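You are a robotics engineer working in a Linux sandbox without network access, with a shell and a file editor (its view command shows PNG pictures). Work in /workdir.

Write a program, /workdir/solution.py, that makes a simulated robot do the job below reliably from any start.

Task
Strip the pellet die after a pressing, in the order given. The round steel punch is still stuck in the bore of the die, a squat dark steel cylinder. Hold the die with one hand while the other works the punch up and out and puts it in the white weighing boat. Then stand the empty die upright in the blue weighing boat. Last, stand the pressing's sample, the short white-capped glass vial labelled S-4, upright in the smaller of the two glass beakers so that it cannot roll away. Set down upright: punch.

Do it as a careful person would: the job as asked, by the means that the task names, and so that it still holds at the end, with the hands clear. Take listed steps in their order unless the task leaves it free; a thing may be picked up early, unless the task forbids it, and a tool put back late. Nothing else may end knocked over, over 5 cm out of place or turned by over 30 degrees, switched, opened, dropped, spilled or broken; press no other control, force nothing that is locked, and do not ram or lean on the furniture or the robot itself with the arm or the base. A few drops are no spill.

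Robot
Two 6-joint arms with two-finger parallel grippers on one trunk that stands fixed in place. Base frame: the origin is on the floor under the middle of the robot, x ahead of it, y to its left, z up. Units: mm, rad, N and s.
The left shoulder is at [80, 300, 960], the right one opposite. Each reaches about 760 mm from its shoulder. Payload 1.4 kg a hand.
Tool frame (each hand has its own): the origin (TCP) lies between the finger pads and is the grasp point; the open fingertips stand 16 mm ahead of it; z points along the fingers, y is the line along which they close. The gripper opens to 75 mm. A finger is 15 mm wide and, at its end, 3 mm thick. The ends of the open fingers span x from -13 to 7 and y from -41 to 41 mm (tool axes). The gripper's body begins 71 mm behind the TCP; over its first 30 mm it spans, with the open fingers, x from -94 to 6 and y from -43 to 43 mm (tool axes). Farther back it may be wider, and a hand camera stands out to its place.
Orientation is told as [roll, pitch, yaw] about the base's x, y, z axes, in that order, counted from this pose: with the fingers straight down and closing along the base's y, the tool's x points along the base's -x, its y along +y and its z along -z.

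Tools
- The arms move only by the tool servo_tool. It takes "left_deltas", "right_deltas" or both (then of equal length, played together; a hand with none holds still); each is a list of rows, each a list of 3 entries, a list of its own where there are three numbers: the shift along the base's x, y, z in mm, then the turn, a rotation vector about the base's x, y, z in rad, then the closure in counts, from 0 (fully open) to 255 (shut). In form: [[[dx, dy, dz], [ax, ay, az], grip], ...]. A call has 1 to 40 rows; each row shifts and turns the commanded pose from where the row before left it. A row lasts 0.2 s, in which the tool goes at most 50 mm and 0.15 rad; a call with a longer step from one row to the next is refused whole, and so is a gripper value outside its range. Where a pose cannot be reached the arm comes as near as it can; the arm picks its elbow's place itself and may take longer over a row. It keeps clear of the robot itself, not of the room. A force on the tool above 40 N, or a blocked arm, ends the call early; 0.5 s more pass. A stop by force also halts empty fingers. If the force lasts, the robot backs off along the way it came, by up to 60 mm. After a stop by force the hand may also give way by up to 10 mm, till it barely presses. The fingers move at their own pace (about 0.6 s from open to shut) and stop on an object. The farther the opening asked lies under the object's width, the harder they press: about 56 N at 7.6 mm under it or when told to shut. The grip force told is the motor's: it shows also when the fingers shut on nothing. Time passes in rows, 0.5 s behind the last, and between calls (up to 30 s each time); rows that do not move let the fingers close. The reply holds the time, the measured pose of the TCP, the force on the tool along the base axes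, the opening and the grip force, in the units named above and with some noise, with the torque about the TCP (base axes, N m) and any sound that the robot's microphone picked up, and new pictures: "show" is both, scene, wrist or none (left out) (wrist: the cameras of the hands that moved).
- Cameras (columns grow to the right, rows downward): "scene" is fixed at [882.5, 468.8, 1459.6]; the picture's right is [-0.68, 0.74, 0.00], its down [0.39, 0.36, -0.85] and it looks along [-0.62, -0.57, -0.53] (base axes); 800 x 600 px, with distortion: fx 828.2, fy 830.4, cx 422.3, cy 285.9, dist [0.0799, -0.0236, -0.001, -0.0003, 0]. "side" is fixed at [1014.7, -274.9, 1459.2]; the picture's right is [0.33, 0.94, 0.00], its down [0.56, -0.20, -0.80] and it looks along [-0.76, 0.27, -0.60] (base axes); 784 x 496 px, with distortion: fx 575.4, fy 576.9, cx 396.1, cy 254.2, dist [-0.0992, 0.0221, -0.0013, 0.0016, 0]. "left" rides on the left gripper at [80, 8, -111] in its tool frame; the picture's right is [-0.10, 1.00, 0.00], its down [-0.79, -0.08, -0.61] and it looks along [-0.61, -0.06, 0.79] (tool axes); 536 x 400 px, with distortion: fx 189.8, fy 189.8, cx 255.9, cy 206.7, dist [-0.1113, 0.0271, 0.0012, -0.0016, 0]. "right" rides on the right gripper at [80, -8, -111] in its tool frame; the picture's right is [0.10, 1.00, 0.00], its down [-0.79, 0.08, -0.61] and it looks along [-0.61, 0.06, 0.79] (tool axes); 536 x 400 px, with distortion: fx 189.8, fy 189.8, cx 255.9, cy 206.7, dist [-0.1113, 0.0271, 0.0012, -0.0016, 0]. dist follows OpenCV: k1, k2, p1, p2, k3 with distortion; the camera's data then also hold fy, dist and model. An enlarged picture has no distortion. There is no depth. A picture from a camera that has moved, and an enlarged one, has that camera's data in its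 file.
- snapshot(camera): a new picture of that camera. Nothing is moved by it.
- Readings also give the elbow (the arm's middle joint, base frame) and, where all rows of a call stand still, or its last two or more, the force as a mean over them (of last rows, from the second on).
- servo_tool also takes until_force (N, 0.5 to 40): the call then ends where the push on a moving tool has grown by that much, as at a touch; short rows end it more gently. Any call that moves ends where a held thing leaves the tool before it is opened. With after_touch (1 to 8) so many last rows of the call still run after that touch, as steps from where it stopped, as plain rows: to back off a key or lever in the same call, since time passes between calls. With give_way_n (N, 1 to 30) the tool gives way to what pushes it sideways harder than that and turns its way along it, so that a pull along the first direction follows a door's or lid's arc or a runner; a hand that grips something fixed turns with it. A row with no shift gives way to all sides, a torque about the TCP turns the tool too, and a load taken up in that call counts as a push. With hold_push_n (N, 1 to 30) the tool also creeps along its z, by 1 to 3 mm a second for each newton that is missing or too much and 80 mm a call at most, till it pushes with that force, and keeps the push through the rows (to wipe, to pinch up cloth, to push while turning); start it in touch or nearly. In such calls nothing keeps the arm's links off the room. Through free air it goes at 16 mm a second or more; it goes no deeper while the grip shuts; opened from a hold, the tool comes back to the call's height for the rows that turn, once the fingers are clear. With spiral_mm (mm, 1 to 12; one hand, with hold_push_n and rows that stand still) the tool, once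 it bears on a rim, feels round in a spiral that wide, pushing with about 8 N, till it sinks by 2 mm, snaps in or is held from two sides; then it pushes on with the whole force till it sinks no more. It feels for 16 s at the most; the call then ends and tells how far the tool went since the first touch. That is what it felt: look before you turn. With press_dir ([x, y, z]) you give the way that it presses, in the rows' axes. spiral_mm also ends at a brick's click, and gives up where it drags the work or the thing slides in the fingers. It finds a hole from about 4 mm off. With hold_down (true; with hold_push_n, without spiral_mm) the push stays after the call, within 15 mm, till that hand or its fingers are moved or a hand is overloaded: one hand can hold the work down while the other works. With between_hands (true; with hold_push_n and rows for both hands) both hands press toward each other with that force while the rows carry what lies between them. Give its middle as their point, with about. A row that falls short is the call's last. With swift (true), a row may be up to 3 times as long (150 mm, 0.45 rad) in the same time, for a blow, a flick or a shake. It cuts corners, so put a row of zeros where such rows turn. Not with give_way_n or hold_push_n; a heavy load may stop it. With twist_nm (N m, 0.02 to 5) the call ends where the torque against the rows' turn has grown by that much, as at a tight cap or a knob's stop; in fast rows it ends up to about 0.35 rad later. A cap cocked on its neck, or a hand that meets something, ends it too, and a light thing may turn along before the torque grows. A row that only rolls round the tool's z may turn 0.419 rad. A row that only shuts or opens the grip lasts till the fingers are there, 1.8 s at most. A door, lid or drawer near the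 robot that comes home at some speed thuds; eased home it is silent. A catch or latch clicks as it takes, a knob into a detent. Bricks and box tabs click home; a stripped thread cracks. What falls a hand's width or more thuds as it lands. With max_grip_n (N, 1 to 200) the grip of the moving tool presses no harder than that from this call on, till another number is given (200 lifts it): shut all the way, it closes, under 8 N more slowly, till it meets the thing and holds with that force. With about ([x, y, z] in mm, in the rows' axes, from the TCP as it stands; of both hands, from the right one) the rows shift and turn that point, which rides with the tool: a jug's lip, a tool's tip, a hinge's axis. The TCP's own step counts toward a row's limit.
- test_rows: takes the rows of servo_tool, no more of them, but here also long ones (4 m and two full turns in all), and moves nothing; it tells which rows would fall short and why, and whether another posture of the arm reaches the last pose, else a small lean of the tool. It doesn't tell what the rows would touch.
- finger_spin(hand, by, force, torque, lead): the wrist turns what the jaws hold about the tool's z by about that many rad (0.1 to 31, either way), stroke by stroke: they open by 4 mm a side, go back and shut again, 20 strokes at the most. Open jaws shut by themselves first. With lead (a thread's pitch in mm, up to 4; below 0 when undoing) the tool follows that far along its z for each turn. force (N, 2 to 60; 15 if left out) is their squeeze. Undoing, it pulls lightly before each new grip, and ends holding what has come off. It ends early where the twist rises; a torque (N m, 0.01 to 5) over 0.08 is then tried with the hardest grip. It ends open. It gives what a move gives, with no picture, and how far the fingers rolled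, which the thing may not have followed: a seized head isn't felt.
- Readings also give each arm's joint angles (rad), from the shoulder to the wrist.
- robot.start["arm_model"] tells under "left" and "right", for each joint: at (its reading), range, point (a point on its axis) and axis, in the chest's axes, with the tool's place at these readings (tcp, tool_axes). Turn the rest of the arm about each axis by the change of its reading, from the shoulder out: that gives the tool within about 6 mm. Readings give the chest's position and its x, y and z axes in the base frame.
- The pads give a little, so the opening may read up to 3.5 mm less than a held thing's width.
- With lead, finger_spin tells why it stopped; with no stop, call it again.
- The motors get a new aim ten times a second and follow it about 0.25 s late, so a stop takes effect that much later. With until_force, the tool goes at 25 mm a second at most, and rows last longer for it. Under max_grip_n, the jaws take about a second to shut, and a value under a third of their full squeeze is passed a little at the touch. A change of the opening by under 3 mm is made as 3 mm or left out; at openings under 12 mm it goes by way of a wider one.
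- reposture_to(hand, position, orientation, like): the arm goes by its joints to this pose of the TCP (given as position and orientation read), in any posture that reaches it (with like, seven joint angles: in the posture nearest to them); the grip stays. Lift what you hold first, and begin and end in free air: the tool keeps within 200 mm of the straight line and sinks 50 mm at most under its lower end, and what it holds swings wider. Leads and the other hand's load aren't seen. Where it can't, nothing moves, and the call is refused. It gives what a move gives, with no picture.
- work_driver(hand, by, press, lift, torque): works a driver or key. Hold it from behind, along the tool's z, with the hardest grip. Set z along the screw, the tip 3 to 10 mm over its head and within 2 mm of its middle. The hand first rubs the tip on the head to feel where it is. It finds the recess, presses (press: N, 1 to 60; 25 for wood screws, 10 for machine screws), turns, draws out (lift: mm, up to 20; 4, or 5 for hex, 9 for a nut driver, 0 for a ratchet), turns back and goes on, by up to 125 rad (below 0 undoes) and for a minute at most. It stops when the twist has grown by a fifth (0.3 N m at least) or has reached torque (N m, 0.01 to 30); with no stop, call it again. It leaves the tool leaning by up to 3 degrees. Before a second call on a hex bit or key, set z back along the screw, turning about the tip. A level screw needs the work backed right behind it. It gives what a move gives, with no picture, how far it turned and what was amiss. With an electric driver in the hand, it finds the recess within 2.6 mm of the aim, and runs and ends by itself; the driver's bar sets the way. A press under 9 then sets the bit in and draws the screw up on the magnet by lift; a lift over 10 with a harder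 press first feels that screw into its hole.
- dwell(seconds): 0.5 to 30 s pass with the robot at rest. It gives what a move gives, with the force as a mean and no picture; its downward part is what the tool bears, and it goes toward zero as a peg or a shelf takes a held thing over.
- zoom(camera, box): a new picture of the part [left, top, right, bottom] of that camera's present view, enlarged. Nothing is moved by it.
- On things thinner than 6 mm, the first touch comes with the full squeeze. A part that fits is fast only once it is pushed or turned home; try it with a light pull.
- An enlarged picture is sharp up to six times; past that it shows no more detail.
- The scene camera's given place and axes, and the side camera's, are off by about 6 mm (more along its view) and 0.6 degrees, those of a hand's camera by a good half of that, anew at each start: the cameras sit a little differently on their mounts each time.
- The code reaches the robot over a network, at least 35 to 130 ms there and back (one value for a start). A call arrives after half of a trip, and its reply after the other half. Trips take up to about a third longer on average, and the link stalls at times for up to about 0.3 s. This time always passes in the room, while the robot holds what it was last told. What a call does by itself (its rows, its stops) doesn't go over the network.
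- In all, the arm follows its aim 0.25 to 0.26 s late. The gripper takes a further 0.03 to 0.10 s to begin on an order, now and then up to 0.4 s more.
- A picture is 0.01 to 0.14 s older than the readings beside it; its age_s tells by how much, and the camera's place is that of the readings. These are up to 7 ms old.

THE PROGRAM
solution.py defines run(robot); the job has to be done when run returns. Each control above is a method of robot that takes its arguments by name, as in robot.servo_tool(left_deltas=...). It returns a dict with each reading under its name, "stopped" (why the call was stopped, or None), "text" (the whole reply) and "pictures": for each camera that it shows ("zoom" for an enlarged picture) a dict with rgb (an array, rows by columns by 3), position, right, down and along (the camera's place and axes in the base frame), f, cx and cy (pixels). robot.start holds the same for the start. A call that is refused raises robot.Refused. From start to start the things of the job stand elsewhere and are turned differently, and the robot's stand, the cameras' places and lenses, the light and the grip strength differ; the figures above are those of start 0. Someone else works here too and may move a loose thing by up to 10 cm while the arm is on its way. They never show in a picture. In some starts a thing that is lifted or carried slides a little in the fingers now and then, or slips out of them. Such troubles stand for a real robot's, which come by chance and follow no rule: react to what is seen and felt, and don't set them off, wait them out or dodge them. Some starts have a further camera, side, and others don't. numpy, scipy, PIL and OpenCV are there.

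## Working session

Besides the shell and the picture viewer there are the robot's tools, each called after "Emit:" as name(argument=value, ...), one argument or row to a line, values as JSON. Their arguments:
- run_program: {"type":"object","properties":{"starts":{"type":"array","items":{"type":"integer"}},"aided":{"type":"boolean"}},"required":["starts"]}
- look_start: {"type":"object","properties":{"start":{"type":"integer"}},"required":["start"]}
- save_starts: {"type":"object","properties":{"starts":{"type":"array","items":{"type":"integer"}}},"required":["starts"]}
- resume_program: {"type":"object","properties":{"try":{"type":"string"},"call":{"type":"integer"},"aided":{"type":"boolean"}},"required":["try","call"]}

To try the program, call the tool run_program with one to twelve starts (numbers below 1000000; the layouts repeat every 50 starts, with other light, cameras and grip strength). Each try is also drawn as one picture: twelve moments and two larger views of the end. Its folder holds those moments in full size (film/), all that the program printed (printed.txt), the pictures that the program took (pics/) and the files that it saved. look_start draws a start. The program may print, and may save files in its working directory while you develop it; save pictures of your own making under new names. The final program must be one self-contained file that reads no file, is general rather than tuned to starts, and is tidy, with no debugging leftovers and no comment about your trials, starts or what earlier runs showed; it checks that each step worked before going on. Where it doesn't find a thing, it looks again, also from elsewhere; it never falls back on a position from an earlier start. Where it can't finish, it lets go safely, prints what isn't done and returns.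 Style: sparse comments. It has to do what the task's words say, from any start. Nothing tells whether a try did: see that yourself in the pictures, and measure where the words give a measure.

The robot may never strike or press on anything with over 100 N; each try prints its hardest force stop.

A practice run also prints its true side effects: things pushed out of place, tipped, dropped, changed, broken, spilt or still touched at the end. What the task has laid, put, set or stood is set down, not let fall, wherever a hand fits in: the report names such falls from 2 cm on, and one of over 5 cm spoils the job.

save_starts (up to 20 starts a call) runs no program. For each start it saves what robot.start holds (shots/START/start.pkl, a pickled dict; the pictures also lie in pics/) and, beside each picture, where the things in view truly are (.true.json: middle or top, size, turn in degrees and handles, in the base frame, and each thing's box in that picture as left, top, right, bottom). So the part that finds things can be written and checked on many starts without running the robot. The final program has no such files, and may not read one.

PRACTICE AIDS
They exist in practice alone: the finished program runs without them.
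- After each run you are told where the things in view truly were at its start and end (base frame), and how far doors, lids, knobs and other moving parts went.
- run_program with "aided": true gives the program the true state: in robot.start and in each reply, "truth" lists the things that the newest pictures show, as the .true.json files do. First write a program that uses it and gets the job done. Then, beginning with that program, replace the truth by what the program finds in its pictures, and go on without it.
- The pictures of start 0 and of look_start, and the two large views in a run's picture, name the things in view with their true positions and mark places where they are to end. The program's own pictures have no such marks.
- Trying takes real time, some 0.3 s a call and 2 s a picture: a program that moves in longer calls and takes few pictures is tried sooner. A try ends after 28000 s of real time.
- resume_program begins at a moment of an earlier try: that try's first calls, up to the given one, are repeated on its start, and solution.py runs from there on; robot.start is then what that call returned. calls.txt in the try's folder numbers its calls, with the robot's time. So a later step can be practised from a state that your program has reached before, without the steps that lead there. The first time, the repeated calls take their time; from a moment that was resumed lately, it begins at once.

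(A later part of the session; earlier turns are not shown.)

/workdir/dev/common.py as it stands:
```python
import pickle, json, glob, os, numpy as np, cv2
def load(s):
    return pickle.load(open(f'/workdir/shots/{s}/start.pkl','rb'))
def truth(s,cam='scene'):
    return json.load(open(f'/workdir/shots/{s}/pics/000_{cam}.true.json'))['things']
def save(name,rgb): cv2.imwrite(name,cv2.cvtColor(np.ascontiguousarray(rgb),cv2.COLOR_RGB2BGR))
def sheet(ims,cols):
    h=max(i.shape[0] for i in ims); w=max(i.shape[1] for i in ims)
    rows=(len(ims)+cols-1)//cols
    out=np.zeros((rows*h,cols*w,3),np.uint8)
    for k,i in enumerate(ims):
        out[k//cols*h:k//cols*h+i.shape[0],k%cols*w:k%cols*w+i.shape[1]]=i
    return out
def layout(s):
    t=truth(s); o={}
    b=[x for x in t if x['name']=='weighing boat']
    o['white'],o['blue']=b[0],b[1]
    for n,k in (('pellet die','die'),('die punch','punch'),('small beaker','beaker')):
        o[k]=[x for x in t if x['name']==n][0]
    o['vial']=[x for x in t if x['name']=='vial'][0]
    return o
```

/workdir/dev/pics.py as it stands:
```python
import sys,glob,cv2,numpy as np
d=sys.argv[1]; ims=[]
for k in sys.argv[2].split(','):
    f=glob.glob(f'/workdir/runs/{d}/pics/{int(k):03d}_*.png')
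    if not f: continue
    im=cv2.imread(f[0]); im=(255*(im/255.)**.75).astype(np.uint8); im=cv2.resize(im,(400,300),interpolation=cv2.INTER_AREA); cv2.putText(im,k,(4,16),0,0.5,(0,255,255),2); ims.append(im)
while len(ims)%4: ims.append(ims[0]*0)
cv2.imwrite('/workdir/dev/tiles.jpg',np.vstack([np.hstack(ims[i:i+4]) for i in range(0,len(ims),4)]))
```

```bash
cd /workdir && sed -n 826,1359p solution.py
```

```text
    def resting(self, view, thing, seen):
        """The sighting slid along the line of sight until the thing rests on the die, in a vessel or on the bench."""
        score = seen.score + 0.07 * (thing is self.vial and tilt(seen.rot) > 45)  # lying glass has faint edges
        if score < LIKELY or not thing.coloured_like(view, seen) or thing is self.vial and not white_capped(view, seen):
            return None
        rot = tipped(bearing_of(seen.rot), tilt(seen.rot)) if thing.lift and tilt(seen.rot) >= UPRIGHT else np.eye(3)
        ray = middle_of(thing.shape, seen) - view.eye
        over_foot = middle_of(thing.shape, Pose(from_foot(thing.shape, rot), rot))[2]
        floors = [(self.die.pos[2] + DIE_TOP, self.die)] if thing is self.punch and ray[2] + view.eye[2] > BENCH + 48 else []
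        floors += [(BENCH + thing.seat, vessel) for vessel in self.vessels if vessel.pose]
        for floor, base in floors + [(BENCH, None)]:
            foot = view.eye + ray * (floor + over_foot - view.eye[2]) / ray[2] - over_foot * UP
            if base and apart(foot, base.pos) < 28:
                break
        if thing in (self.punch, self.vial) and base is not self.die and apart(foot, self.die.obstacle.middle) < 28:
            return None
        pos = foot + from_foot(thing.shape, rot)
        missed = sum(miss.thing is thing and apart(miss.pos, pos) < 15 for miss in self.misses)
        rests = Sighting(pos, rot, score - 0.04 * missed)
        return rests if steady(rot) or clearance(placed(thing.shape.hull, rests), self.obstacles(thing)) < 8 else None

    def inspect(self, camera, thing, guess, reach):
        """A close look for the thing in about the pose guessed."""
        middle = middle_of(thing.shape, guess)
        if not self.covers(camera, middle):
            return None
        view = self.picture(camera, middle, 45 + reach)
        if isinstance(camera, Hand):
            seen = search(view, thing.shape, guess, HAND_SPREAD, reach, np.linspace(-30, 30, 5))
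        else:
            seen = search(view, thing.shape, guess, LOOSE_SPREAD if thing.lift else FIXED_SPREAD, reach)
            if thing.shape is BOAT and seen.score > 0.72:
                self.sag[camera] += 0.6 * (BENCH - seen.pos[2])
        return self.resting(view, thing, seen)

    def study(self, camera, thing, guess):
        """A close look round the place guessed for the thing in any posture."""
        spots = [on_bench(middle_of(thing.shape, guess))]
        if not thing.lift or not self.covers(camera, spots[0] + 20 * UP):
            return None
        if thing is self.punch and apart(spots[0], self.die.pos) < 45:
            spots.append(self.die.pos + DIE_TOP * UP)
        view = self.picture(camera, spots[-1] + 20 * UP, 60 + 20 * len(spots))
        return next(filter(None, (self.resting(view, thing, fit) for fit in any_posture(view, thing.shape, spots))), None)

    def hunt(self, camera, thing, area):
        """Close looks at the likeliest places in that area; a thing that was handled may have fallen over."""
        view = self.picture(camera)
        guesses = [guess for guess in scan(view, thing.shape, area, 0, 7) if thing.coloured_like(view, guess)]
        if not (thing.lift and thing.pose):
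            yield from (self.inspect(camera, thing, guess, 12) for guess in guesses)
            return
        studied = []
        for guess in sorted(guesses + scan(view, thing.shape, area, LYING, 10), key=lambda guess: -guess.score):
            spot = middle_of(thing.shape, guess)
            if len(studied) < 5 and all(apart(spot, other) > 35 for other in studied):
                studied.append(spot)
                yield self.study(camera, thing, guess)

    def revisit(self, cameras, thing):
        yield from (self.inspect(camera, thing, thing.pose, 20) for camera in cameras)
        yield from (self.study(camera, thing, thing.pose) for camera in cameras)

    def from_above(self, hand, spot, height, looks):
        """The best of those looks, taken with the hand that high over the spot."""
        heading = np.degrees(np.arctan2(spot[1] - 300 * hand.side, spot[0] - 60))
        poses = [Pose(on_bench([min(spot[0], 570), spot[1]], height), attitude(heading, lean)) for lean in (5, 15, 30)]
        self.move({hand: self.route(hand, next((p for p in poses if hand.ease(p) > 0.2), poses[-1]), 35)}, 45)
        seen = best_of(looks, SURE)
        self.park(hand)
        return seen

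    def rounds_of_looks(self, thing, wide):
        """From where the thing was last seen to the whole bench; for a thing not seen yet, all in one round."""
        area = around(thing.pos, 300) if thing.pose else AREA
        afar = chain.from_iterable(self.hunt(camera, thing, area) for camera in self.fixed)
        by_hand = (self.from_above(hand, [x, 150 * hand.side], 170, self.hunt(hand, thing, area))
                   for x in (400, 520) for hand in self.hands)
        if not thing.pose:
            return [chain(afar, by_hand)]
        there = self.revisit(self.fixed, thing)
        near = chain.from_iterable(self.hunt(camera, thing, around(thing.pos, 140)) for camera in self.fixed)
        overhead = (self.from_above(hand, thing.pos, 120, self.revisit([hand], thing)) for hand in [self.nearer(thing.pos)])
        return [there, near, overhead, afar, by_hand] if wide else [there, near]

    def plausible(self, thing, seen):
        """Whether the sighting tells nothing that would call for a second look."""
        if seen.score > SURE or not (thing.lift and thing.pose):
            return True
        return not thing.dropped and tilt(seen.rot) < UPRIGHT and apart(seen.pos, thing.pos) < 25

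    def locate(self, thing, wide=True):
        best = None
        for k, looks in enumerate(self.rounds_of_looks(thing, wide)):
            seen = best_of(looks, FAIR if k == 0 and thing.pose and not thing.dropped else SURE)
            settled = seen and self.plausible(thing, seen)
            if seen and not settled:
                hand = self.nearer(seen.pos)
                second = map(self.study, [hand], [thing], [seen])
                seen = best_of([seen, self.from_above(hand, middle_of(thing.shape, seen), 120, second)])
            best = best_of([best, seen])
            if settled or best and best.score > FAIR:
                break
        if not best or best.score < FAIR and thing.pose and apart(best.pos, thing.pos) > 70:
            return False
        self.footings += [] if thing.pose else [best.pos[:2]]
        thing.pose = Pose(best.pos, best.rot)
        return True

    def look_for_punch_in_die(self):
        """Give the die the shape that fits it best: empty, or with the punch drawn some way out."""
        shapes = [DIE] + [loaded_die(rise) for rise in range(0, 37, 3)]
        scores = np.zeros(len(shapes))
        for camera in self.fixed:
            view = self.picture(camera, self.die.pos + 45 * self.die.pose.rot[:, 2], 70)
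            body = search(view, DIE, self.die.pose, FIXED_SPREAD, 20)
            scores += [refine(view, shape, body, body, FIXED_SPREAD / 2).score for shape in shapes]
        self.die.shape = shapes[scores.argmax()]

    def take_stock(self):
        """Find everything anew. A boat that isn't found lying flat may be tipped by what rests on its rim."""
        in_doubt = self.punch.pose and apart(self.punch.pos, self.die.pos) < 45
        self.pinning = []
        for thing in self.things:
            if in_doubt and thing in (self.die, self.punch):
                self.look_for_punch_in_die()
            if thing is self.punch and self.die.shape is not DIE:
                thing.pose, thing.dropped = None, False
                continue
            loads = [load for load, _ in self.chores if thing in self.vessels and load.is_in(thing, 65)]
            if not self.locate(thing, wide=not loads):
                if not loads:
                    raise Impasse(f"the {thing.name} isn't to be seen")
                self.pinning += loads if thing.shape is BOAT else []

    def sight(self, hand, thing, where, reach):
        """The thing's pose as this hand's camera has it; None if it isn't near the pose expected."""
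        view = self.picture(hand, middle_of(thing.shape, where), 45 + reach)
        if hand.held:
            view.hide(placed(hand.held.shape.hull, hand.cargo)[:, :3])
        seen = search(view, thing.shape, where, HAND_SPREAD, reach, np.linspace(-0.6, 0.6, 5) * reach)
        seen = best_depth(view, thing.shape, seen, where)
        enough = LIKELY if tilt(where.rot) < UPRIGHT and thing is not self.beaker else FAINT
        if seen.score < enough or not thing.coloured_like(view, seen) or tilt(where.rot.T @ seen.rot) > 12:
            return None
        return hand.learn(seen, where) if apart(seen.pos, where.pos) < reach + 5 else None

    def check_hold(self, hand):
        """Measure anew how the cargo sits in the fingers."""
        cargo, hold = hand.cargo, hand.hold
        shape = LABELLED_VIAL if hand.held is self.vial else hand.held.shape
        view = self.picture(hand, middle_of(shape, cargo), 48)
        view.eye, view.axes = hand.eye + hand.mount, hand.eye_axes
        seen = refine(view, shape, hold, hold, HELD_SPREAD / [8, 1, 8, 1, 12, 1], 1.5)
        swings = [turn([0, a, 0]) @ hold.rot for a in np.arange(-0.3, 0.31, 0.1)]
        slid = search(view, shape, hold, HELD_SPREAD, 15, (-8, 0, 8), swings)
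        if slid.score > seen.score + 0.07:
            seen = slid
        if seen.score > 0.35:
            hand.hold = Pose(seen.pos, seen.rot)

    # Choosing poses

    def rating(self, hand, poses, opening, obstacles):
        """At most 1; above 0 where all the poses are in reach and the hand is clear of everything."""
        ease = 1.0
        for pose in poses:
            ease = min(ease, hand.ease(pose))
            if ease <= 0:
                return ease - 2
        spheres, other = np.vstack([placed(hand_spheres(round(opening)), pose) for pose in poses]), self.other(hand)
        gap = min(clearance(spheres, obstacles), gap_between(spheres, placed(other.spheres(), other.pose)) - 15)
        over_bench = (spheres[:, 2] - spheres[:, 3]).min() - BENCH
        wrist = joints_for(hand.side, poses[0])[4:]
        return min(ease, gap / 25, (over_bench - 2) / 4) - 0.03 * np.abs(wrist).sum()

    def stations(self, grasp):
        """The poses from which the hand looks on its way to the grasp, and the grasp."""
        top = grasp.pos[2] - BENCH
        back = np.interp(lean_of(grasp.rot), [-40, 15, 34, 55], [-0.3, 0.3, 0.3, 1])
        return [shifted(grasp, 60 * back, max(50, 120 - top)), shifted(grasp, 25 * back, max(30, 80 - top)),
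                shifted(grasp, 12 * back, 10), grasp]

    def pick_rating(self, hand, where, grip, heading, lean, obstacles):
        missed = sum(miss.hand is hand and apart(miss.pos, where.pos) < 15 and abs(miss.heading - heading) < 20
                     for miss in self.misses)
        poses = self.stations(grip.pose(where, heading, lean))[::-1]
        rating = self.rating(hand, poses, grip.opening, obstacles)
        return min(rating, rating * 0.7 ** missed) - 0.1 * missed

    def place_rating(self, hand, pose, thing, obstacles, rim):
        return self.rating(hand, [pose, shifted(pose, up=rim + 12)], 2 * thing.shape.radius + 10, obstacles)

    def plan_transfer(self, thing, grip, spots, vessel=None, hands=None):
        """How well, and with which hand, heading and lean, the thing is best taken to one of those spots."""
        beside = self.obstacles(thing, *(v for v in self.vessels if thing.is_in(v)))
        there, rim = self.obstacles(thing, vessel), vessel.shape.height if vessel else 0
        headings = (np.degrees(bearing_of(thing.pose.rot)) + np.arange(0, 360, 10)) % 360 - 180
        options = []
        for lean in grip.leans:
            hold = grip.hold(lean)
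            landings = [landing(thing.shape, hold, spot, h, grip is thing.laying) for spot in spots for h in HEADINGS[::2]]
            for hand in hands or self.hands:
                pick, heading = max((self.pick_rating(hand, thing.pose, grip, h, lean, beside), h) for h in headings)
                place = max((self.place_rating(hand, pose, thing, there, rim) for pose in landings if pick > -1), default=-2)
                rating = min(pick, place, 0.75) + 0.02 * (pick + place)
                options.append((rating - 0.012 * (abs(lean) - grip.leans[0]) * thing.upright, rating, hand.name, heading, lean))
        _, rating, name, heading, lean = max(options)
        return Plan(rating, grip, getattr(self, name), heading, lean)

    def plan_landing(self, hand, spot, vessel=None, lying=False):
        """How well, and at which heading, the hand can put its cargo there; what is laid has to be easy to stand up."""
        thing, obstacles, options = hand.held, self.obstacles(vessel), []
        for heading in HEADINGS[::4] if lying else HEADINGS:
            pose = hand.landing(spot, heading, lying)
            swing = np.linalg.norm(turn_of(pose.rot @ hand.pose.rot.T))
            rating = self.place_rating(hand, pose, thing, obstacles, vessel.shape.height if vessel else 0)
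            if lying and rating > 0:
                thing.pose = Pose(pose.pos + pose.rot @ hand.hold.pos, pose.rot @ hand.hold.rot)
                righting = self.plan_transfer(thing, thing.righting, self.handy_spots(hand, thing)[::2], hands=[hand])
                rating = min(rating, max(righting.rating, righting.rating / 20))
            if swing < 2.6:
                options.append((rating - 0.02 * swing, heading))
        return max(options, default=(-2, 0))

    def plan_pull(self, spot, puller):
        """How well the hands fit round the die at that spot; the holder's heading and the puller's."""
        obstacles, choices = self.obstacles(self.die), []
        for hand, grip in ((self.other(puller), HOLD_DIE), (puller, PULL_PUNCH)):
            options = [(self.pick_rating(hand, Pose(spot), grip, h, grip.leans[0], obstacles), h)
                       for h in HEADINGS[HEADINGS * hand.side <= -30]]
            choices.append(options)
        pairs = [(min(a, b, (45 - skew) / 25) - 0.002 * skew, h, k)
                 for a, h in choices[0] for b, k in choices[1] for skew in [abs(abs(h - k) - 180)]]
        return max(pairs)

    def free_spots(self, thing, near):
        """Clear places in the part of the bench that things first stood on, the near and the well inside first."""
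        known = cv2.convexHull(np.array(self.footings + [(self.front + 25, y) for _, y in self.footings], np.float32))
        obstacles = self.obstacles(thing)

        def inside(spot):
            return min(cv2.pointPolygonTest(known, tuple(spot[:2]), True), 20)

        spots = [on_bench(near[:2] + [x, y]) for x in range(-240, 241, 20) for y in range(-240, 241, 20)]
        spots = [spot for spot in spots if inside(spot) > -25
                 and all(apart(spot, middle) > thing.shape.radius + radius + 25 for middle, radius, _ in obstacles)]
        return sorted(spots, key=lambda spot: apart(spot, near) - 2 * inside(spot))

    def handy_spots(self, hand, thing):
        """A few clear places, from beside the thing to where this hand turns most freely."""
        middle = hand.cargo.pos[:2] if hand.carrying else thing.obstacle.middle
        lists = [self.free_spots(thing, middle + share * (hand.home.pos[:2] - middle)) for share in (0, 0.4, 0.8)]
        return [spot for spots in lists for spot in spots[:13:12]]

    # Handling

    def approach(self, hand, thing, grip, heading, lean, where, stages):
        """Go through those stations, looking at each; returns the thing's pose as this hand sees it."""
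        self.misses.append(Miss(thing, thing.pos, hand, heading))
        for stage in stages:
            station = self.stations(grip.pose(where, heading, lean))[stage]
            if stage == 0:
                hand.opening = grip.opening
                path = self.route(hand, station, 35)
            elif stage == 1:
                path = [shifted(station, up=hand.pose.pos[2] - station.pos[2]), station]
            else:
                path = [station]
            self.move({hand: path}, (45, 20, 12)[stage], within=(6, 3, 2.5)[stage])
            where = self.sight(hand, thing, where, (33, 12, 6)[stage])
            if where is None:
                raise Setback(f"the {thing.name} isn't where it was")
        if 2 in stages:
            where = self.settle(hand, thing, grip, heading, lean, where)
        self.misses.pop()
        return where

    def settle(self, hand, thing, grip, heading, lean, where):
        """Go on to the grasp, and correct until a look from there confirms it."""
        for _ in range(3):
            self.move({hand: [grip.pose(where, heading, lean)]}, 6, within=1.3)
            where = self.sight(hand, thing, where, 6) or where
            if np.linalg.norm(grip.pose(where, heading, lean).pos - hand.pose.pos) < 2.8:
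                break
        return where

    def close_on(self, hand, thing, grip, where):
        self.grip(hand, 0, grip.force)
        if abs(hand.width - grip.width + 1) > 4:
            self.grip(hand, grip.opening)
            raise Setback(f"the fingers missed the {thing.name}")
        hand.take(thing, where)

    def pick(self, thing, plan):
        """Lift the thing as planned; returns the hand that carries it."""
        rating, grip, hand, heading, lean = plan
        if rating < (-0.3 if grip is thing.lift else -0.65):
            raise Impasse(f"no hand has room and reach to move the {thing.name}")
        where = self.approach(hand, thing, grip, heading, lean, thing.pose, range(3))
        bias, grasp = hand.bias, hand.pose
        self.close_on(hand, thing, grip, where)
        hand.carrying = True
        self.play({hand: hand.rows([shifted(grasp, up=14)], 7, load=thing.shape.weight)})
        self.move({hand: [shifted(grasp, up=14)]}, 7, within=4)
        hand.load = float(np.clip(hand.bearing(bias), 0, 9))
        self.check_hold(hand)
        return hand

    def set_down(self, hand, pose, gap):
        """Lower the cargo until it bears on what is under it, and let go."""
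        self.move({hand: [shifted(pose, up=5)]}, 8, within=1.3)
        self.play({hand: hand.rows([shifted(pose, up=-1)], 1.5, load=-0.6)})
        above = hand.pose.pos[2] - pose.pos[2]
        if above > 7:
            raise Setback(f"the {hand.held.name} doesn't go all the way down")
        hand.held.pose, hand.held.dropped = Pose(hand.cargo.pos - above * UP, pose.rot @ hand.hold.rot), False
        self.let_go(hand, gap)

    def let_go(self, hand, gap):
        """Open and rise. Fingers that wedge against a wall would lift it, so they shut and try again higher up."""
        here, opening, force = hand.pose, min(hand.width + gap, OPEN), hand.held.lift.force
        hand.release()
        self.grip(hand, opening)
        for rise in (2.5, 5, 7.5, 10):
            if hand.width > opening - 0.8:
                break
            self.grip(hand, 0, force)
            self.move({hand: [shifted(here, up=rise)]}, 3, within=1)
            self.grip(hand, opening)
        hand.load = 0.0
        self.move({hand: [shifted(here, up=50)]}, 12)

    def pose_in(self, hand, vessel, spot, heading, height):
        """The hand's pose with its cargo that high over the spot; in the beaker the fingers have to fit in as well."""
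        pose = hand.landing(on_bench(spot, height), heading)
        if vessel is not self.beaker:
            return pose
        lean, tips = lean_of(pose.rot), pose.pos + pose.rot @ FINGERTIP
        past = (tips - spot) @ forward(pose.rot)
        too_deep = BENCH + BEAKER.height - (18.5 - 0.2 * lean) - tips[2]
        return shifted(pose, -np.clip(0.48 * (lean - 14.5) - past, 0, 8), max(too_deep, 0))

    def sight_vessel(self, hand, vessel):
        """Carry the cargo low to the vessel's side, away from the bench's edge; returns the vessel's pose and a heading."""
        def cost(route):
            pos, rot = route[-1]
            return 2 * pos[2] + apart(pos, hand.pose.pos) + 8 * max(self.front - (pos + rot @ hand.hold.pos)[0], 0)

        for attempt in range(4):
            rating, heading = self.plan_landing(hand, on_bench(vessel.pos, hand.held.seat), vessel)
            if rating < -0.3:
                raise Setback(f"the {hand.name} hand doesn't get at the {vessel.name}")
            low = hand.landing(on_bench(vessel.pos, 34 if vessel.shape is BOAT else 15), heading)
            looks = [shifted(low, back, 0, side * aside) for back, aside in ((25, 70), (60, 55)) for side in (1, -1)]
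            routes = sorted((self.route(hand, look, 18) for look in looks if hand.ease(look) > 0.1), key=cost)
            routes.append(self.route(hand, low, 18))
            self.move({hand: routes[min(attempt % 2, len(routes) - 1)]}, 25)
            where = self.sight(hand, vessel, vessel.pose, 30)
            if where:
                return where, heading
            if not self.locate(vessel, wide=False):
                break
        raise Setback(f"the {vessel.name} isn't where it was")

    def put(self, hand, vessel):
        """Stand the cargo in the vessel."""
        vessel.pose, heading = self.sight_vessel(hand, vessel)
        self.check_hold(hand)
        over = self.pose_in(hand, vessel, vessel.pos, heading, vessel.shape.height + 8)
        self.move({hand: self.route(hand, over, 11) + [over]}, 18, within=4)
        if vessel is self.beaker:
            self.move({hand: [self.pose_in(hand, vessel, vessel.pos, heading, 22)]}, 14, within=2)
        where = self.sight(hand, vessel, vessel.pose, 10)
        if where is None:
            raise Setback(f"the {vessel.name} isn't where it was")
        vessel.pose = where
        self.check_hold(hand)
        seated = self.pose_in(hand, vessel, where.pos, heading, hand.held.seat)
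        self.set_down(hand, seated, 3.5 if vessel is self.beaker else 13)

    def put_aside(self, hand, spots):
        """Put the cargo on one of those spots, else back where it was; what is held crosswise is laid."""
        lying, options = tilt(DOWN @ hand.hold.rot) > 68, []
        for spot in spots:
            options.append((*self.plan_landing(hand, spot, lying=lying), spot))
            if options[-1][0] > 0.4:
                break
        rating, heading, spot = max(options, key=lambda option: option[0], default=(-1, 0, None))

        def goal():
            return hand.landing(spot, heading, lying) if rating > -0.3 else hand.taken_at

        over = shifted(goal(), up=15)
        self.move({hand: self.route(hand, over, 20) + [over]}, 25, within=3)
        self.check_hold(hand)
        self.set_down(hand, goal(), 13)

    def pull(self, puller, bias, length):
        """Draw the punch straight up while the other hand presses the die to the bench."""
        holder = self.other(puller)
        start, pinned, pinned_bias = puller.pose, holder.pose, holder.bias
        force, rise = PUNCH.weight, 0.0
        for stroke in range(40):
            twist = turn(UP * 0.06 * (-1) ** stroke * (force > 2 * PUNCH.weight))
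            axis = start.pos + start.rot @ puller.hold.pos
            goal = Pose(axis + twist @ (start.pos - axis) + (rise + 7) * UP, twist @ start.rot)
            puller.load = force
            self.play({puller: puller.rows([goal], 3, bias=bias),
                       holder: holder.rows([pinned], load=-force - 1, bias=pinned_bias)})
            gained = puller.pose.pos[2] - start.pos[2] - rise
            rise += gained
            if rise > length:
                return
            force = np.clip(force + np.clip(1 - gained / 5, -1, 1), PUNCH.weight, 25)
        raise Setback("the punch won't come out")

    # The steps of the job

    def roomier_spot(self, puller, rating):
        """A place for the die where both hands get at it better, if there is one."""
        best, found = rating + 0.15, None
        for spot in self.free_spots(self.die, self.die.pos)[:150]:
            rating = self.plan_pull(spot, puller)[0] - apart(spot, self.die.pos) / 2000
            if rating > best:
                best, found = rating, spot
            if best > 0.75:
                break
        return found

    def strip(self):
        die = self.die
        puller = self.left if self.white.pos[1] > die.pos[1] else self.right
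        holder = self.other(puller)
        rating, hold_heading, pull_heading = self.plan_pull(die.pos, puller)
        spot = self.roomier_spot(puller, rating) if rating < 0.45 else None
        if spot is not None:
            self.put_aside(self.pick(die, self.plan_transfer(die, die.lift, [spot])), [spot])
            return
        if rating < 0:
            raise Impasse("the hands don't fit round the die")
        rise = die.shape.height - PUNCH.height - PUNCH_SEAT
        head = PULL_PUNCH._replace(height=PULL_PUNCH.height + rise)
        hold = holder, die, HOLD_DIE, hold_heading, HOLD_DIE.leans[0]
        held_at = self.approach(*hold, die.pose, [0, 1])
        pulled_at = self.approach(puller, die, head, pull_heading, head.leans[0], die.pose, range(3))
        bias = puller.bias
        self.close_on(puller, self.punch, head, Pose(pulled_at.pos + (PUNCH_SEAT + rise) * UP))
        self.close_on(holder, die, HOLD_DIE, self.approach(*hold, held_at, [2]))
        out = shifted(puller.pose, up=50 - rise)
        self.punch.pose = die.pose
        self.pull(puller, bias, 42 - rise)
        die.shape, puller.carrying, puller.load = DIE, True, PUNCH.weight
        self.move({puller: [out] + self.route(puller, shifted(out, 85, -46), 12, out)}, 20)
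        self.put(puller, self.white)

    def set_upright(self, thing):
        """Stand the thing on a free place; if no hand can do that from how it lies, lay it down anew."""
        if thing.is_in(self.beaker):
            raise Impasse(f"the {thing.name} leans in the beaker, where the fingers don't get at it")
        plans = []
        for grip in (thing.righting, thing.laying):
            plans += [self.plan_transfer(thing, grip, self.handy_spots(hand, thing), hands=[hand]) for hand in self.hands]
            plan = max(plans, key=lambda plan: plan.rating)
            if plan.rating > 0 or thing.upright:
                break
        spots = self.handy_spots(plan.hand, thing)
        self.put_aside(self.pick(thing, plan), spots)

    def advance(self, thing, vessel):
        stuck = self.die.shape is not DIE
        thing = self.pinning[0] if self.pinning else self.die if stuck else thing
        if self.pinning or not thing.upright:
            self.set_upright(thing)
        elif stuck:
            self.strip()
        else:
            plan = self.plan_transfer(thing, thing.lift, [on_bench(vessel.pos, thing.seat)], vessel)
            self.put(self.pick(thing, plan), vessel)

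    def clear_hands(self):
        """Set down what is carried, let go and draw back."""
        for hand in sorted(self.hands, key=lambda hand: (hand.carrying, -hand.pose.pos[2])):
            if hand.carrying:
                self.put_aside(hand, self.handy_spots(hand, hand.held))
            elif hand.held:
                self.play({hand: hand.rows([hand.pose], load=0.0)})
                self.let_go(hand, 22)
            self.park(hand)

    def left_to_do(self):
        return [(thing, vessel) for thing, vessel in self.chores
                if not (thing.is_in(vessel) and thing.upright) or thing in self.pinning
                or thing.dropped and vessel.shape is BOAT]

    def work(self):
        self.move({hand: [shifted(hand.pose, up=100), hand.home] for hand in self.hands}, 45)
        for hand in self.hands:
            self.calibrate(hand)
        for _ in range(ROUNDS):
            try:
                self.clear_hands()
                self.take_stock()
                if not self.left_to_do():
                    return
                self.advance(*self.left_to_do()[0])
            except Setback as setback:
                print(f"Setback: {setback}.")
        raise Impasse("too many setbacks")

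    def give_up(self):
        """Draw back; what finds no better place is lowered where it is."""
        for attempt in range(3):
            try:
                for hand in self.hands:
                    if hand.carrying and attempt:
                        self.move({hand: [shifted(hand.pose, up=BENCH - hand.cargo.pos[2])]}, 8)
                        self.let_go(hand, 13)
                self.clear_hands()
                return
            except (Setback, self.robot.Refused) as setback:
                print(f"Setback: {setback}.")


def run(robot):
    job = Job(robot)
    try:
        job.work()
        print("Done: the punch, the die and the vial stand in their places.")
    except (Impasse, Setback, robot.Refused) as reason:
        job.give_up()
        undone = ", ".join(f"{thing.name} into the {vessel.name}" for thing, vessel in job.left_to_do())
        print(f"Stopped because {reason}. Not done: {undone or 'the last check'}.")
```

View /workdir/runs/029_start49/film.png

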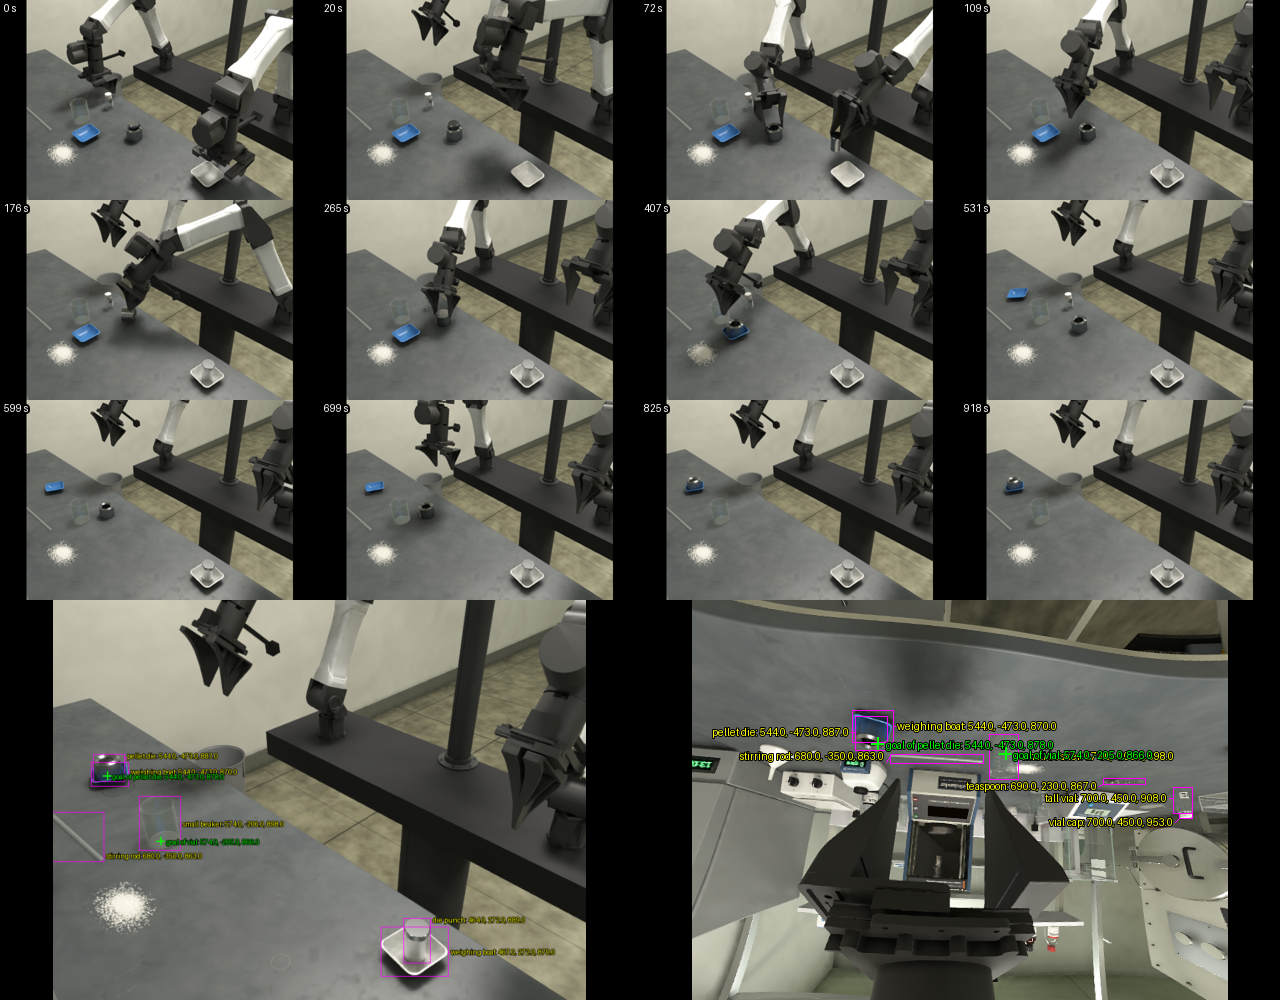

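```bash
cd /workdir && wc -l runs/029_start49/calls.txt && sed -n 1,12p runs/029_start49/calls.txt | cut -c1-200; cat dev/stub.py; cat dev/wrap.py | head -120
```

```text
691 runs/029_start49/calls.txt
1 2.8 s servo_tool
2 3.6 s servo_tool
3 3.6 s zoom
4 4.6 s servo_tool
5 4.6 s zoom
6 4.8 s snapshot
7 7.3 s zoom
8 7.6 s snapshot
9 10.3 s zoom
10 10.9 s snapshot
11 11.5 s zoom
12 11.7 s snapshot
import sys; sys.path.insert(0,'/workdir/dev')
from wrap import run
import sys, pickle, time, traceback, functools
import main
from main import *
from common import save, sheet
np.set_printoptions(precision=1,suppress=True,linewidth=200)
DIAG=False
LOG=open('log.txt','w'); IMS=[]; S=dict(clock=0,truth=None,ctx='',n=0); REC=[]
def P(*a): print('%5.1f #%d'%(S['clock'],S['n']),*a,file=LOG,flush=True)
def overlay(view,shape,s,text):
    im=(255*(view.rgb/255.)**.75).astype(np.uint8)
    local,_=shape.outline(s.rot.T@(view.eye-s.pos),pitch=2.5)
    for u in view.project(s.pos+local@s.rot.T): cv2.circle(im,(int(round(u[0])),int(round(u[1]))),1,(255,0,0),-1)
    im=cv2.resize(im,(400,300),interpolation=cv2.INTER_AREA)
    cv2.putText(im,text,(4,16),0,0.5,(255,255,0),2); return im
def shape_name(shape):
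    for k in ('DIE','PUNCH','VIAL','BEAKER','BOAT','LABELLED_VIAL'):
        if shape is getattr(main,k): return k
    return type(shape).__name__ if not isinstance(shape,Lathe) else 'LOADED%d'%(shape.height-59)
_search=main.search
def search(view,shape,prior,spread,reach,*a,**k):
    s=_search(view,shape,prior,spread,reach,*a,**k); name=shape_name(shape)
    kind='held' if spread is main.HELD_SPREAD else 'look'
    P(f'  {kind}[{len(IMS)}]',S['cam'],name,'%.2f'%s.score,s.pos,'d',s.pos-prior.pos,'tilt %.1f'%tilt(s.rot),truth_of(name,s))
    IMS.append(overlay(view,shape,s,f'{len(IMS)} {S["cam"]} {kind} {name} {s.score:.2f}'))
    REC.append(dict(name=name,kind=kind,cam=S['cam'],jpg=cv2.imencode('.png',view.rgb)[1],geo=(view.eye,view.axes,view.focal,view.centre),prior=tuple(prior),reach=reach,s=tuple(s),truth=S['truth']))
    S['best']=s
    return s
main.search=search
_bd=main.best_depth
def best_depth(view,shape,seen,prior):
    s=_bd(view,shape,seen,prior)
    if np.linalg.norm(s.pos-seen.pos)>1.5: P('  DEPTH',shape_name(shape),'%.2f -> %.2f'%(seen.score,s.score),s.pos-seen.pos)
    return s
main.best_depth=best_depth
def truth_of(name,s):
    key={'DIE':'pellet die','PUNCH':'die punch','VIAL':'vial','LABELLED_VIAL':'vial','BEAKER':'small beaker','BOAT':'weighing boat'}.get(name,'pellet die' if name[:4]=='LOAD' else None)
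    c=[t for t in S['truth'] or [] if t['name']==key]
    if not c: return ''
    t=min(c,key=lambda t:apart(t['centre'],s.pos)); return f"| true {np.array(t['centre'])} tilt {t.get('tilt')}"
class Spy:
    def __init__(s,robot):
        s.r=robot; s.start=robot.start; s.Refused=robot.Refused
        import os,re; m=re.search(r'start(\d+)',os.getcwd())
        if m and 300<=int(m[1])<400:
            s.start=dict(s.start,pictures={k:v for k,v in s.start['pictures'].items() if k!='side'}); P('NO SIDE CAMERA')
    def __getattr__(s,k):
        f=getattr(s.r,k)
        def call(**a):
            t=time.time(); r=f(**a); S['n']+=1; S[k]=S.get(k,0)+time.time()-t; S['r']=r
            if r.get('clock'): S['clock']=r['clock']
            if 'camera' in a: S['cam']=a['camera']; S['truth']=r.get('truth')
            if r.get('stopped'): P('STOPPED',r['stopped'])
            if k=='servo_tool' and 'sound' in r['text'].lower(): P('TEXT',[l for l in r['text'].split('\n') if 'sound' in l.lower()])
            return r
        return call
def show(v):
    if isinstance(v,(Hand,Thing)): return v.name
    if isinstance(v,Grip): return 'g%g'%v.height
    if isinstance(v,Sighting): return f'{v.pos} axis {v.rot[:,2].round(2).tolist()} {v.score:.2f}'
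    if isinstance(v,Pose): return str(v.pos)
    if isinstance(v,float): return '%.2f'%v
    if isinstance(v,(tuple,list)): return '('+' '.join(map(show,v))+')'
    return str(v)
def trace(name,before=False,after=None):
    f=getattr(Job,name,None)
    if f is None: return
    def g(self,*a,**k):
        if before: P('>',name,*[show(x) for x in a if isinstance(x,(Hand,Thing,Plan,Pose,float,int))])
        try: r=f(self,*a,**k)
        except (Setback,Impasse) as e:
            if before: P('!',name,e)
            raise
        if not before and sys._getframe(1).f_code.co_name!='plan_landing': P(name,*map(show,a),'=',show(r),after(self,*a) if after else '')
        return r
    setattr(Job,name,g)
for n in ('put_aside','strip','advance','pick','put','pull','let_go','park','set_down','set_upright','give_up','from_above'): trace(n,True)
trace('take_stock',after=lambda j:' | '.join(f'{t.name} {t.pos}'+('' if t.upright else ' TILT %d'%tilt(t.pose.rot)) for t in j.things if t.pose))
trace('look_for_punch_in_die',after=lambda j:shape_name(j.die.shape))
for n in ('locate','plan_transfer','roomier_spot'): trace(n)
trace('grip',after=lambda j,h,*a:f'width {h.width} force {S["r"][h.name+"_gripper_force"]}')
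trace('calibrate',after=lambda j,h:h.mount)
trace('check_hold',after=lambda j,h:f'hold {h.hold.pos} swing {np.degrees(np.arctan2(h.hold.rot[0,2],-h.hold.rot[2,2])):.1f} side {np.degrees(h.hold.rot[1,2]):.1f} w {h.width} load {h.load:.1f}')
_move=Job.move
def move(self,paths,step=30.0,within=None):
    n=S['n']; S['hist']=[]
    try: _move(self,paths,step,within)
    finally:
      for h,p in paths.items():
        e=h.pose.pos-p[-1].pos
        if np.linalg.norm(e)>(within*1.5 if within else 15):
            P('  MOVE off',h.name,e,'calls',S['n']-n,'q',np.degrees(h.read))
            qt=h.reading_at(p[-1])
            for x in S['hist'][-6:]: P('      dq',(x[h][0]-qt)*1000,'lag',(x[h][1]-x[h][0])*1000,x[h][2])
Job.move=move
_play=Job.play
def play(self,rows,**o):
    _play(self,rows,**o); S.setdefault('hist',[]).append({h:(h.read,h.aim,S['r'][h.name+'_force']) for h in self.hands})
    if S.get('verbose') or sys._getframe(1).f_code.co_name in('pull','put','set_down','grip'): P('   at',*[f'{h.name} {h.pose.pos} tilt {180-tilt(h.pose.rot):.1f} load {h.load:.1f}'+(f' q {np.degrees(h.read)} lag {(h.aim-h.read)*1000}' if S.get('verbose') else '') for h in rows])
Job.play=play
_approach=Job.approach
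def approach(self,hand,thing,grip,heading,lean,where,stages):
    P('> approach',hand.name,thing.name,'%d %d'%(heading,lean),list(stages)); S['verbose']=DIAG and thing is self.vial
    r=_approach(self,hand,thing,grip,heading,lean,where,stages); S['verbose']=False
    if DIAG and 2 in stages:
        v=self.picture(hand,middle_of(thing.shape,r),50); s=search(v,thing.shape,r,HAND_SPREAD,6,np.linspace(-3.6,3.6,5)); P('  FINAL',thing.name,'%.2f'%s.score,s.pos-r.pos)
    if 2 in stages: P('  arrived',hand.pose.pos-grip.pose(r,heading,lean).pos,'shift',hand.shift,'err',np.degrees(hand.error))
    return r
Job.approach=approach
_resting=Job.resting
def resting(self,view,thing,seen):
    if sys._getframe(1).f_code.co_name=='<genexpr>' and S.get('studied') is not view and (_resting(self,view,thing,seen) or seen.score<LIKELY):
        S['studied']=view
        IMS.append(overlay(view,thing.shape,seen,f'{len(IMS)} {S["cam"]} study {thing.name} {seen.score:.2f}')); P(f'  study[{len(IMS)-1}]',S['cam'],thing.name,show(seen),truth_of(shape_name(thing.shape),seen))
    return _resting(self,view,thing,seen)
Job.resting=resting
try: import faults; faults.install(S,P)
except ImportError: pass
def run(robot):
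    t=time.time(); import os; P('cwd',os.getcwd())
    try: main.run(Spy(robot))
```

```bash
cd /workdir && for d in runs/*; do n=$(grep -c "left the fingers" $d/printed.txt 2>/dev/null); if [ "${n:-0}" -gt 0 ]; then echo "$d $n $(grep 'left the fingers' $d/printed.txt | sed 's/Setback: the //; s/ left the fingers.//' | tr '\n' ' ')"; fi; done; ls runs | wc -l
```

```text
runs/011_start17 2 Trying again: the die left the fingers Trying again: the die left the fingers 
runs/015_start106 1 punch 
runs/015_start107 1 punch 
runs/015_start108 1 punch 
runs/015_start109 1 punch 
runs/016_start107 2 punch die 
runs/016_start17 1 punch 
runs/016_start3 1 die 
runs/017_start17 1 die 
runs/017_start3 3 punch punch punch 
runs/018_start206 2 punch vial 
runs/018_start207 3 punch die vial 
runs/018_start208 1 punch 
runs/018_start209 3 punch die vial 
runs/019_start206 1 vial 
runs/019_start208 2 punch vial 
runs/019_start210 3 punch vial vial 
runs/019_start211 2 punch vial 
runs/020_start206 1 vial 
runs/020_start6 1 punch 
runs/021_start11 1 punch 
runs/021_start20 2 punch punch 
runs/022_start24 1 punch 
runs/022_start31 1 die 
runs/025_start310 1 die 
runs/025_start317 2 die punch 
runs/025_start334 2 die die 
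runs/026_start306 3 punch punch vial 
runs/026_start307 3 punch punch vial 
runs/026_start312 1 vial 
runs/026_start334 1 die 
runs/026_start408 2 punch vial 
runs/026_start411 1 punch 
runs/027_start411 2 punch die 
runs/027_start425 2 punch punch 
runs/028_start503 1 punch 
runs/029_start46 1 die 
runs/029_start49 4 die die die die 
116
```

```bash
cd /workdir && ls runs/029_start49/pics | grep png | awk -F_ '{printf "%s:%s ", $1, substr($2,1,length($2)-4)}' | cut -c1-2500; echo; sed -n 105,175p runs/029_start49/calls.txt | tr '\n' ';'
```

```text
000:left 000:right 000:scene 000:side 003:zoom 005:zoom 006:scene 007:zoom 008:scene 009:zoom 010:scene 011:zoom 012:scene 013:zoom 014:scene 015:zoom 016:zoom 017:zoom 018:zoom 019:zoom 020:zoom 021:zoom 022:side 023:zoom 024:zoom 025:zoom 026:zoom 027:zoom 028:zoom 029:zoom 032:left 033:zoom 034:zoom 035:zoom 036:zoom 037:zoom 038:zoom 042:right 043:zoom 047:zoom 049:zoom 052:zoom 054:zoom 056:zoom 061:zoom 064:zoom 067:zoom 083:zoom 084:zoom 087:zoom 088:zoom 101:zoom 102:zoom 103:zoom 104:zoom 105:zoom 106:zoom 109:zoom 112:zoom 114:zoom 117:zoom 121:zoom 125:zoom 126:zoom 127:zoom 128:zoom 129:zoom 130:zoom 131:zoom 133:zoom 136:zoom 138:zoom 142:zoom 147:zoom 154:zoom 156:zoom 166:zoom 167:zoom 168:zoom 169:zoom 171:zoom 174:zoom 175:zoom 177:zoom 180:zoom 182:zoom 185:zoom 189:zoom 193:zoom 203:zoom 204:zoom 205:zoom 206:zoom 207:zoom 208:zoom 210:zoom 212:zoom 214:zoom 219:zoom 223:zoom 225:zoom 235:zoom 236:zoom 237:zoom 238:zoom 239:zoom 240:zoom 242:zoom 244:zoom 246:zoom 251:zoom 256:zoom 258:zoom 259:zoom 261:zoom 264:zoom 279:zoom 292:zoom 293:zoom 294:zoom 295:zoom 296:zoom 297:zoom 298:zoom 300:zoom 303:zoom 306:zoom 308:zoom 313:zoom 319:zoom 322:zoom 331:zoom 332:zoom 333:zoom 334:zoom 335:zoom 336:zoom 338:zoom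 340:zoom 342:zoom 348:zoom 352:zoom 355:zoom 356:zoom 357:zoom 358:zoom 359:zoom 360:zoom 361:zoom 362:zoom 365:zoom 367:zoom 369:zoom 375:zoom 380:zoom 382:zoom 383:zoom 387:zoom 388:zoom 389:zoom 390:zoom 391:zoom 392:zoom 393:zoom 395:zoom 397:zoom 398:zoom 399:zoom 400:zoom 401:zoom 402:zoom 403:zoom 405:zoom 411:zoom 415:zoom 418:zoom 422:zoom 424:zoom 425:zoom 427:zoom 428:zoom 430:zoom 431:zoom 433:zoom 434:zoom 437:zoom 445:zoom 446:zoom 447:zoom 448:zoom 449:zoom 450:zoom 452:zoom 455:zoom 457:zoom 459:zoom 465:zoom 467:zoom 468:zoom 471:zoom 472:zoom 485:zoom 486:zoom 488:zoom 489:zoom 490:zoom 491:zoom 492:zoom 493:zoom 495:zoom 497:zoom 501:zoom 504:zoom 508:zoom 512:zoom 513:zoom 514:scene 515:side 517:zoom 519:scene 520:zoom 521:side 522:zoom 523:zoom 524:zoom 525:zoom 526:zoom 527:zoom 529:zoom 532:zoom 534:zoom 540:zoom 544:zoom 546:zoom 547:zoom 551:zoom 554:zoom 565:zoom 566:zoom 567:scene 568:zoom 569:zoom 570:zoom 571:zoom 572:zoom 573:zoom 574:zoom 575:zoom 576:scene 577:zoom 578:zoom 579:zoom 580:zoom 581:zoom 582:side 583:zoom 584:zoom 585:zoom 586:zoom 587:zoom 589:zoom 590:zoom 592:scene 593:zoom 594:zoom 595:zoom 596:zoom 597:zoom 598:side 599:zoom 600:zoom 601:zoom 602:zoom 603:zoom 605:zoom 609:left 610

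105 105.8 s servo_tool;106 106.8 s servo_tool;107 106.8 s zoom;108 108.8 s servo_tool;109 112.8 s servo_tool;110 112.9 s zoom;111 113.2 s zoom;112 113.5 s zoom;113 113.7 s zoom;114 114.0 s zoom;115 114.3 s zoom;116 117.1 s zoom;117 117.4 s zoom;118 123.4 s servo_tool;119 123.5 s zoom;120 125.3 s servo_tool;121 125.4 s zoom;122 127.2 s servo_tool;123 127.9 s servo_tool;124 128.7 s servo_tool;125 128.8 s zoom;126 130.2 s servo_tool;127 131.0 s servo_tool;128 131.8 s servo_tool;129 131.9 s zoom;130 134.0 s servo_tool;131 135.0 s servo_tool;132 135.9 s servo_tool;133 136.7 s servo_tool;134 137.5 s servo_tool;135 137.6 s zoom;136 144.4 s servo_tool;137 144.5 s zoom;138 145.7 s servo_tool;139 146.5 s servo_tool;140 147.8 s servo_tool;141 149.3 s servo_tool;142 150.9 s servo_tool;143 152.3 s servo_tool;144 158.1 s servo_tool;145 158.1 s zoom;146 158.4 s zoom;147 158.8 s zoom;148 159.1 s zoom;149 162.4 s servo_tool;150 162.5 s zoom;151 167.1 s servo_tool;152 167.2 s zoom;153 167.5 s zoom;154 174.4 s servo_tool;155 174.5 s zoom;156 176.2 s servo_tool;157 176.3 s zoom;158 178.0 s servo_tool;159 178.1 s zoom;160 179.5 s servo_tool;161 180.3 s servo_tool;162 180.4 s zoom;163 182.1 s servo_tool;164 183.4 s servo_tool;165 184.4 s servo_tool;166 184.5 s zoom;167 198.6 s servo_tool;168 199.4 s servo_tool;169 199.5 s zoom;170 200.8 s servo_tool;171 201.6 s servo_tool;172 202.4 s servo_tool;173 203.6 s servo_tool;174 204.5 s servo_tool;175 206.1 s servo_tool;
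```

```bash
cd /workdir && python dev/pics.py 029_start49 114,117,121,125,136,142,147,154,156,169,367,375,380,382,383,387
```

```text
(no output)
```

View /workdir/dev/tiles.jpg

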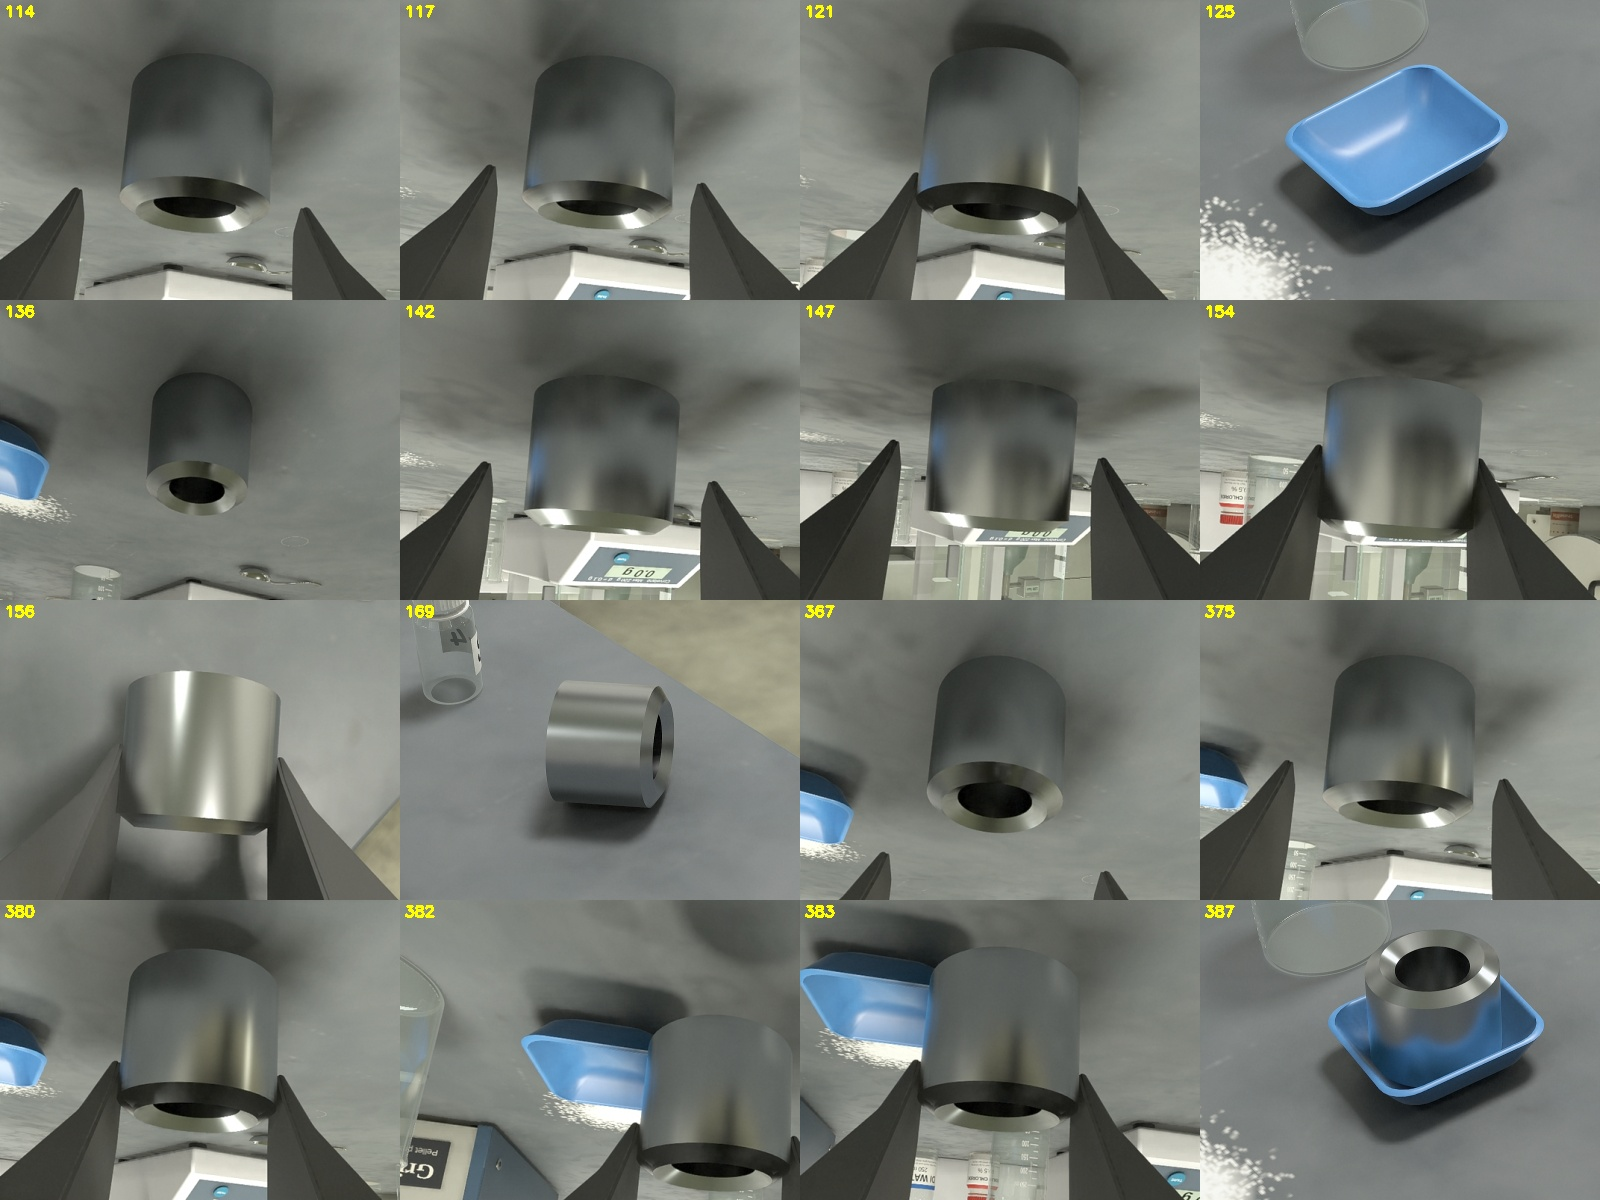

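```bash
cd /workdir && python dev/pics.py 029_start49 125,126,127,128,129,130,131,133,136,138,142,147 && cat runs/029_start49/pics/128_zoom.json
```

```text
{"position": [885.6, 545.7, 1434.1], "right": [-0.7079, 0.7063, 0.0], "down": [0.37, 0.3708, -0.8518], "along": [-0.6016, -0.603, -0.5238], "f": 4006.2, "cx": 1213.1, "cy": -333.8, "age_s": 0.079}
```

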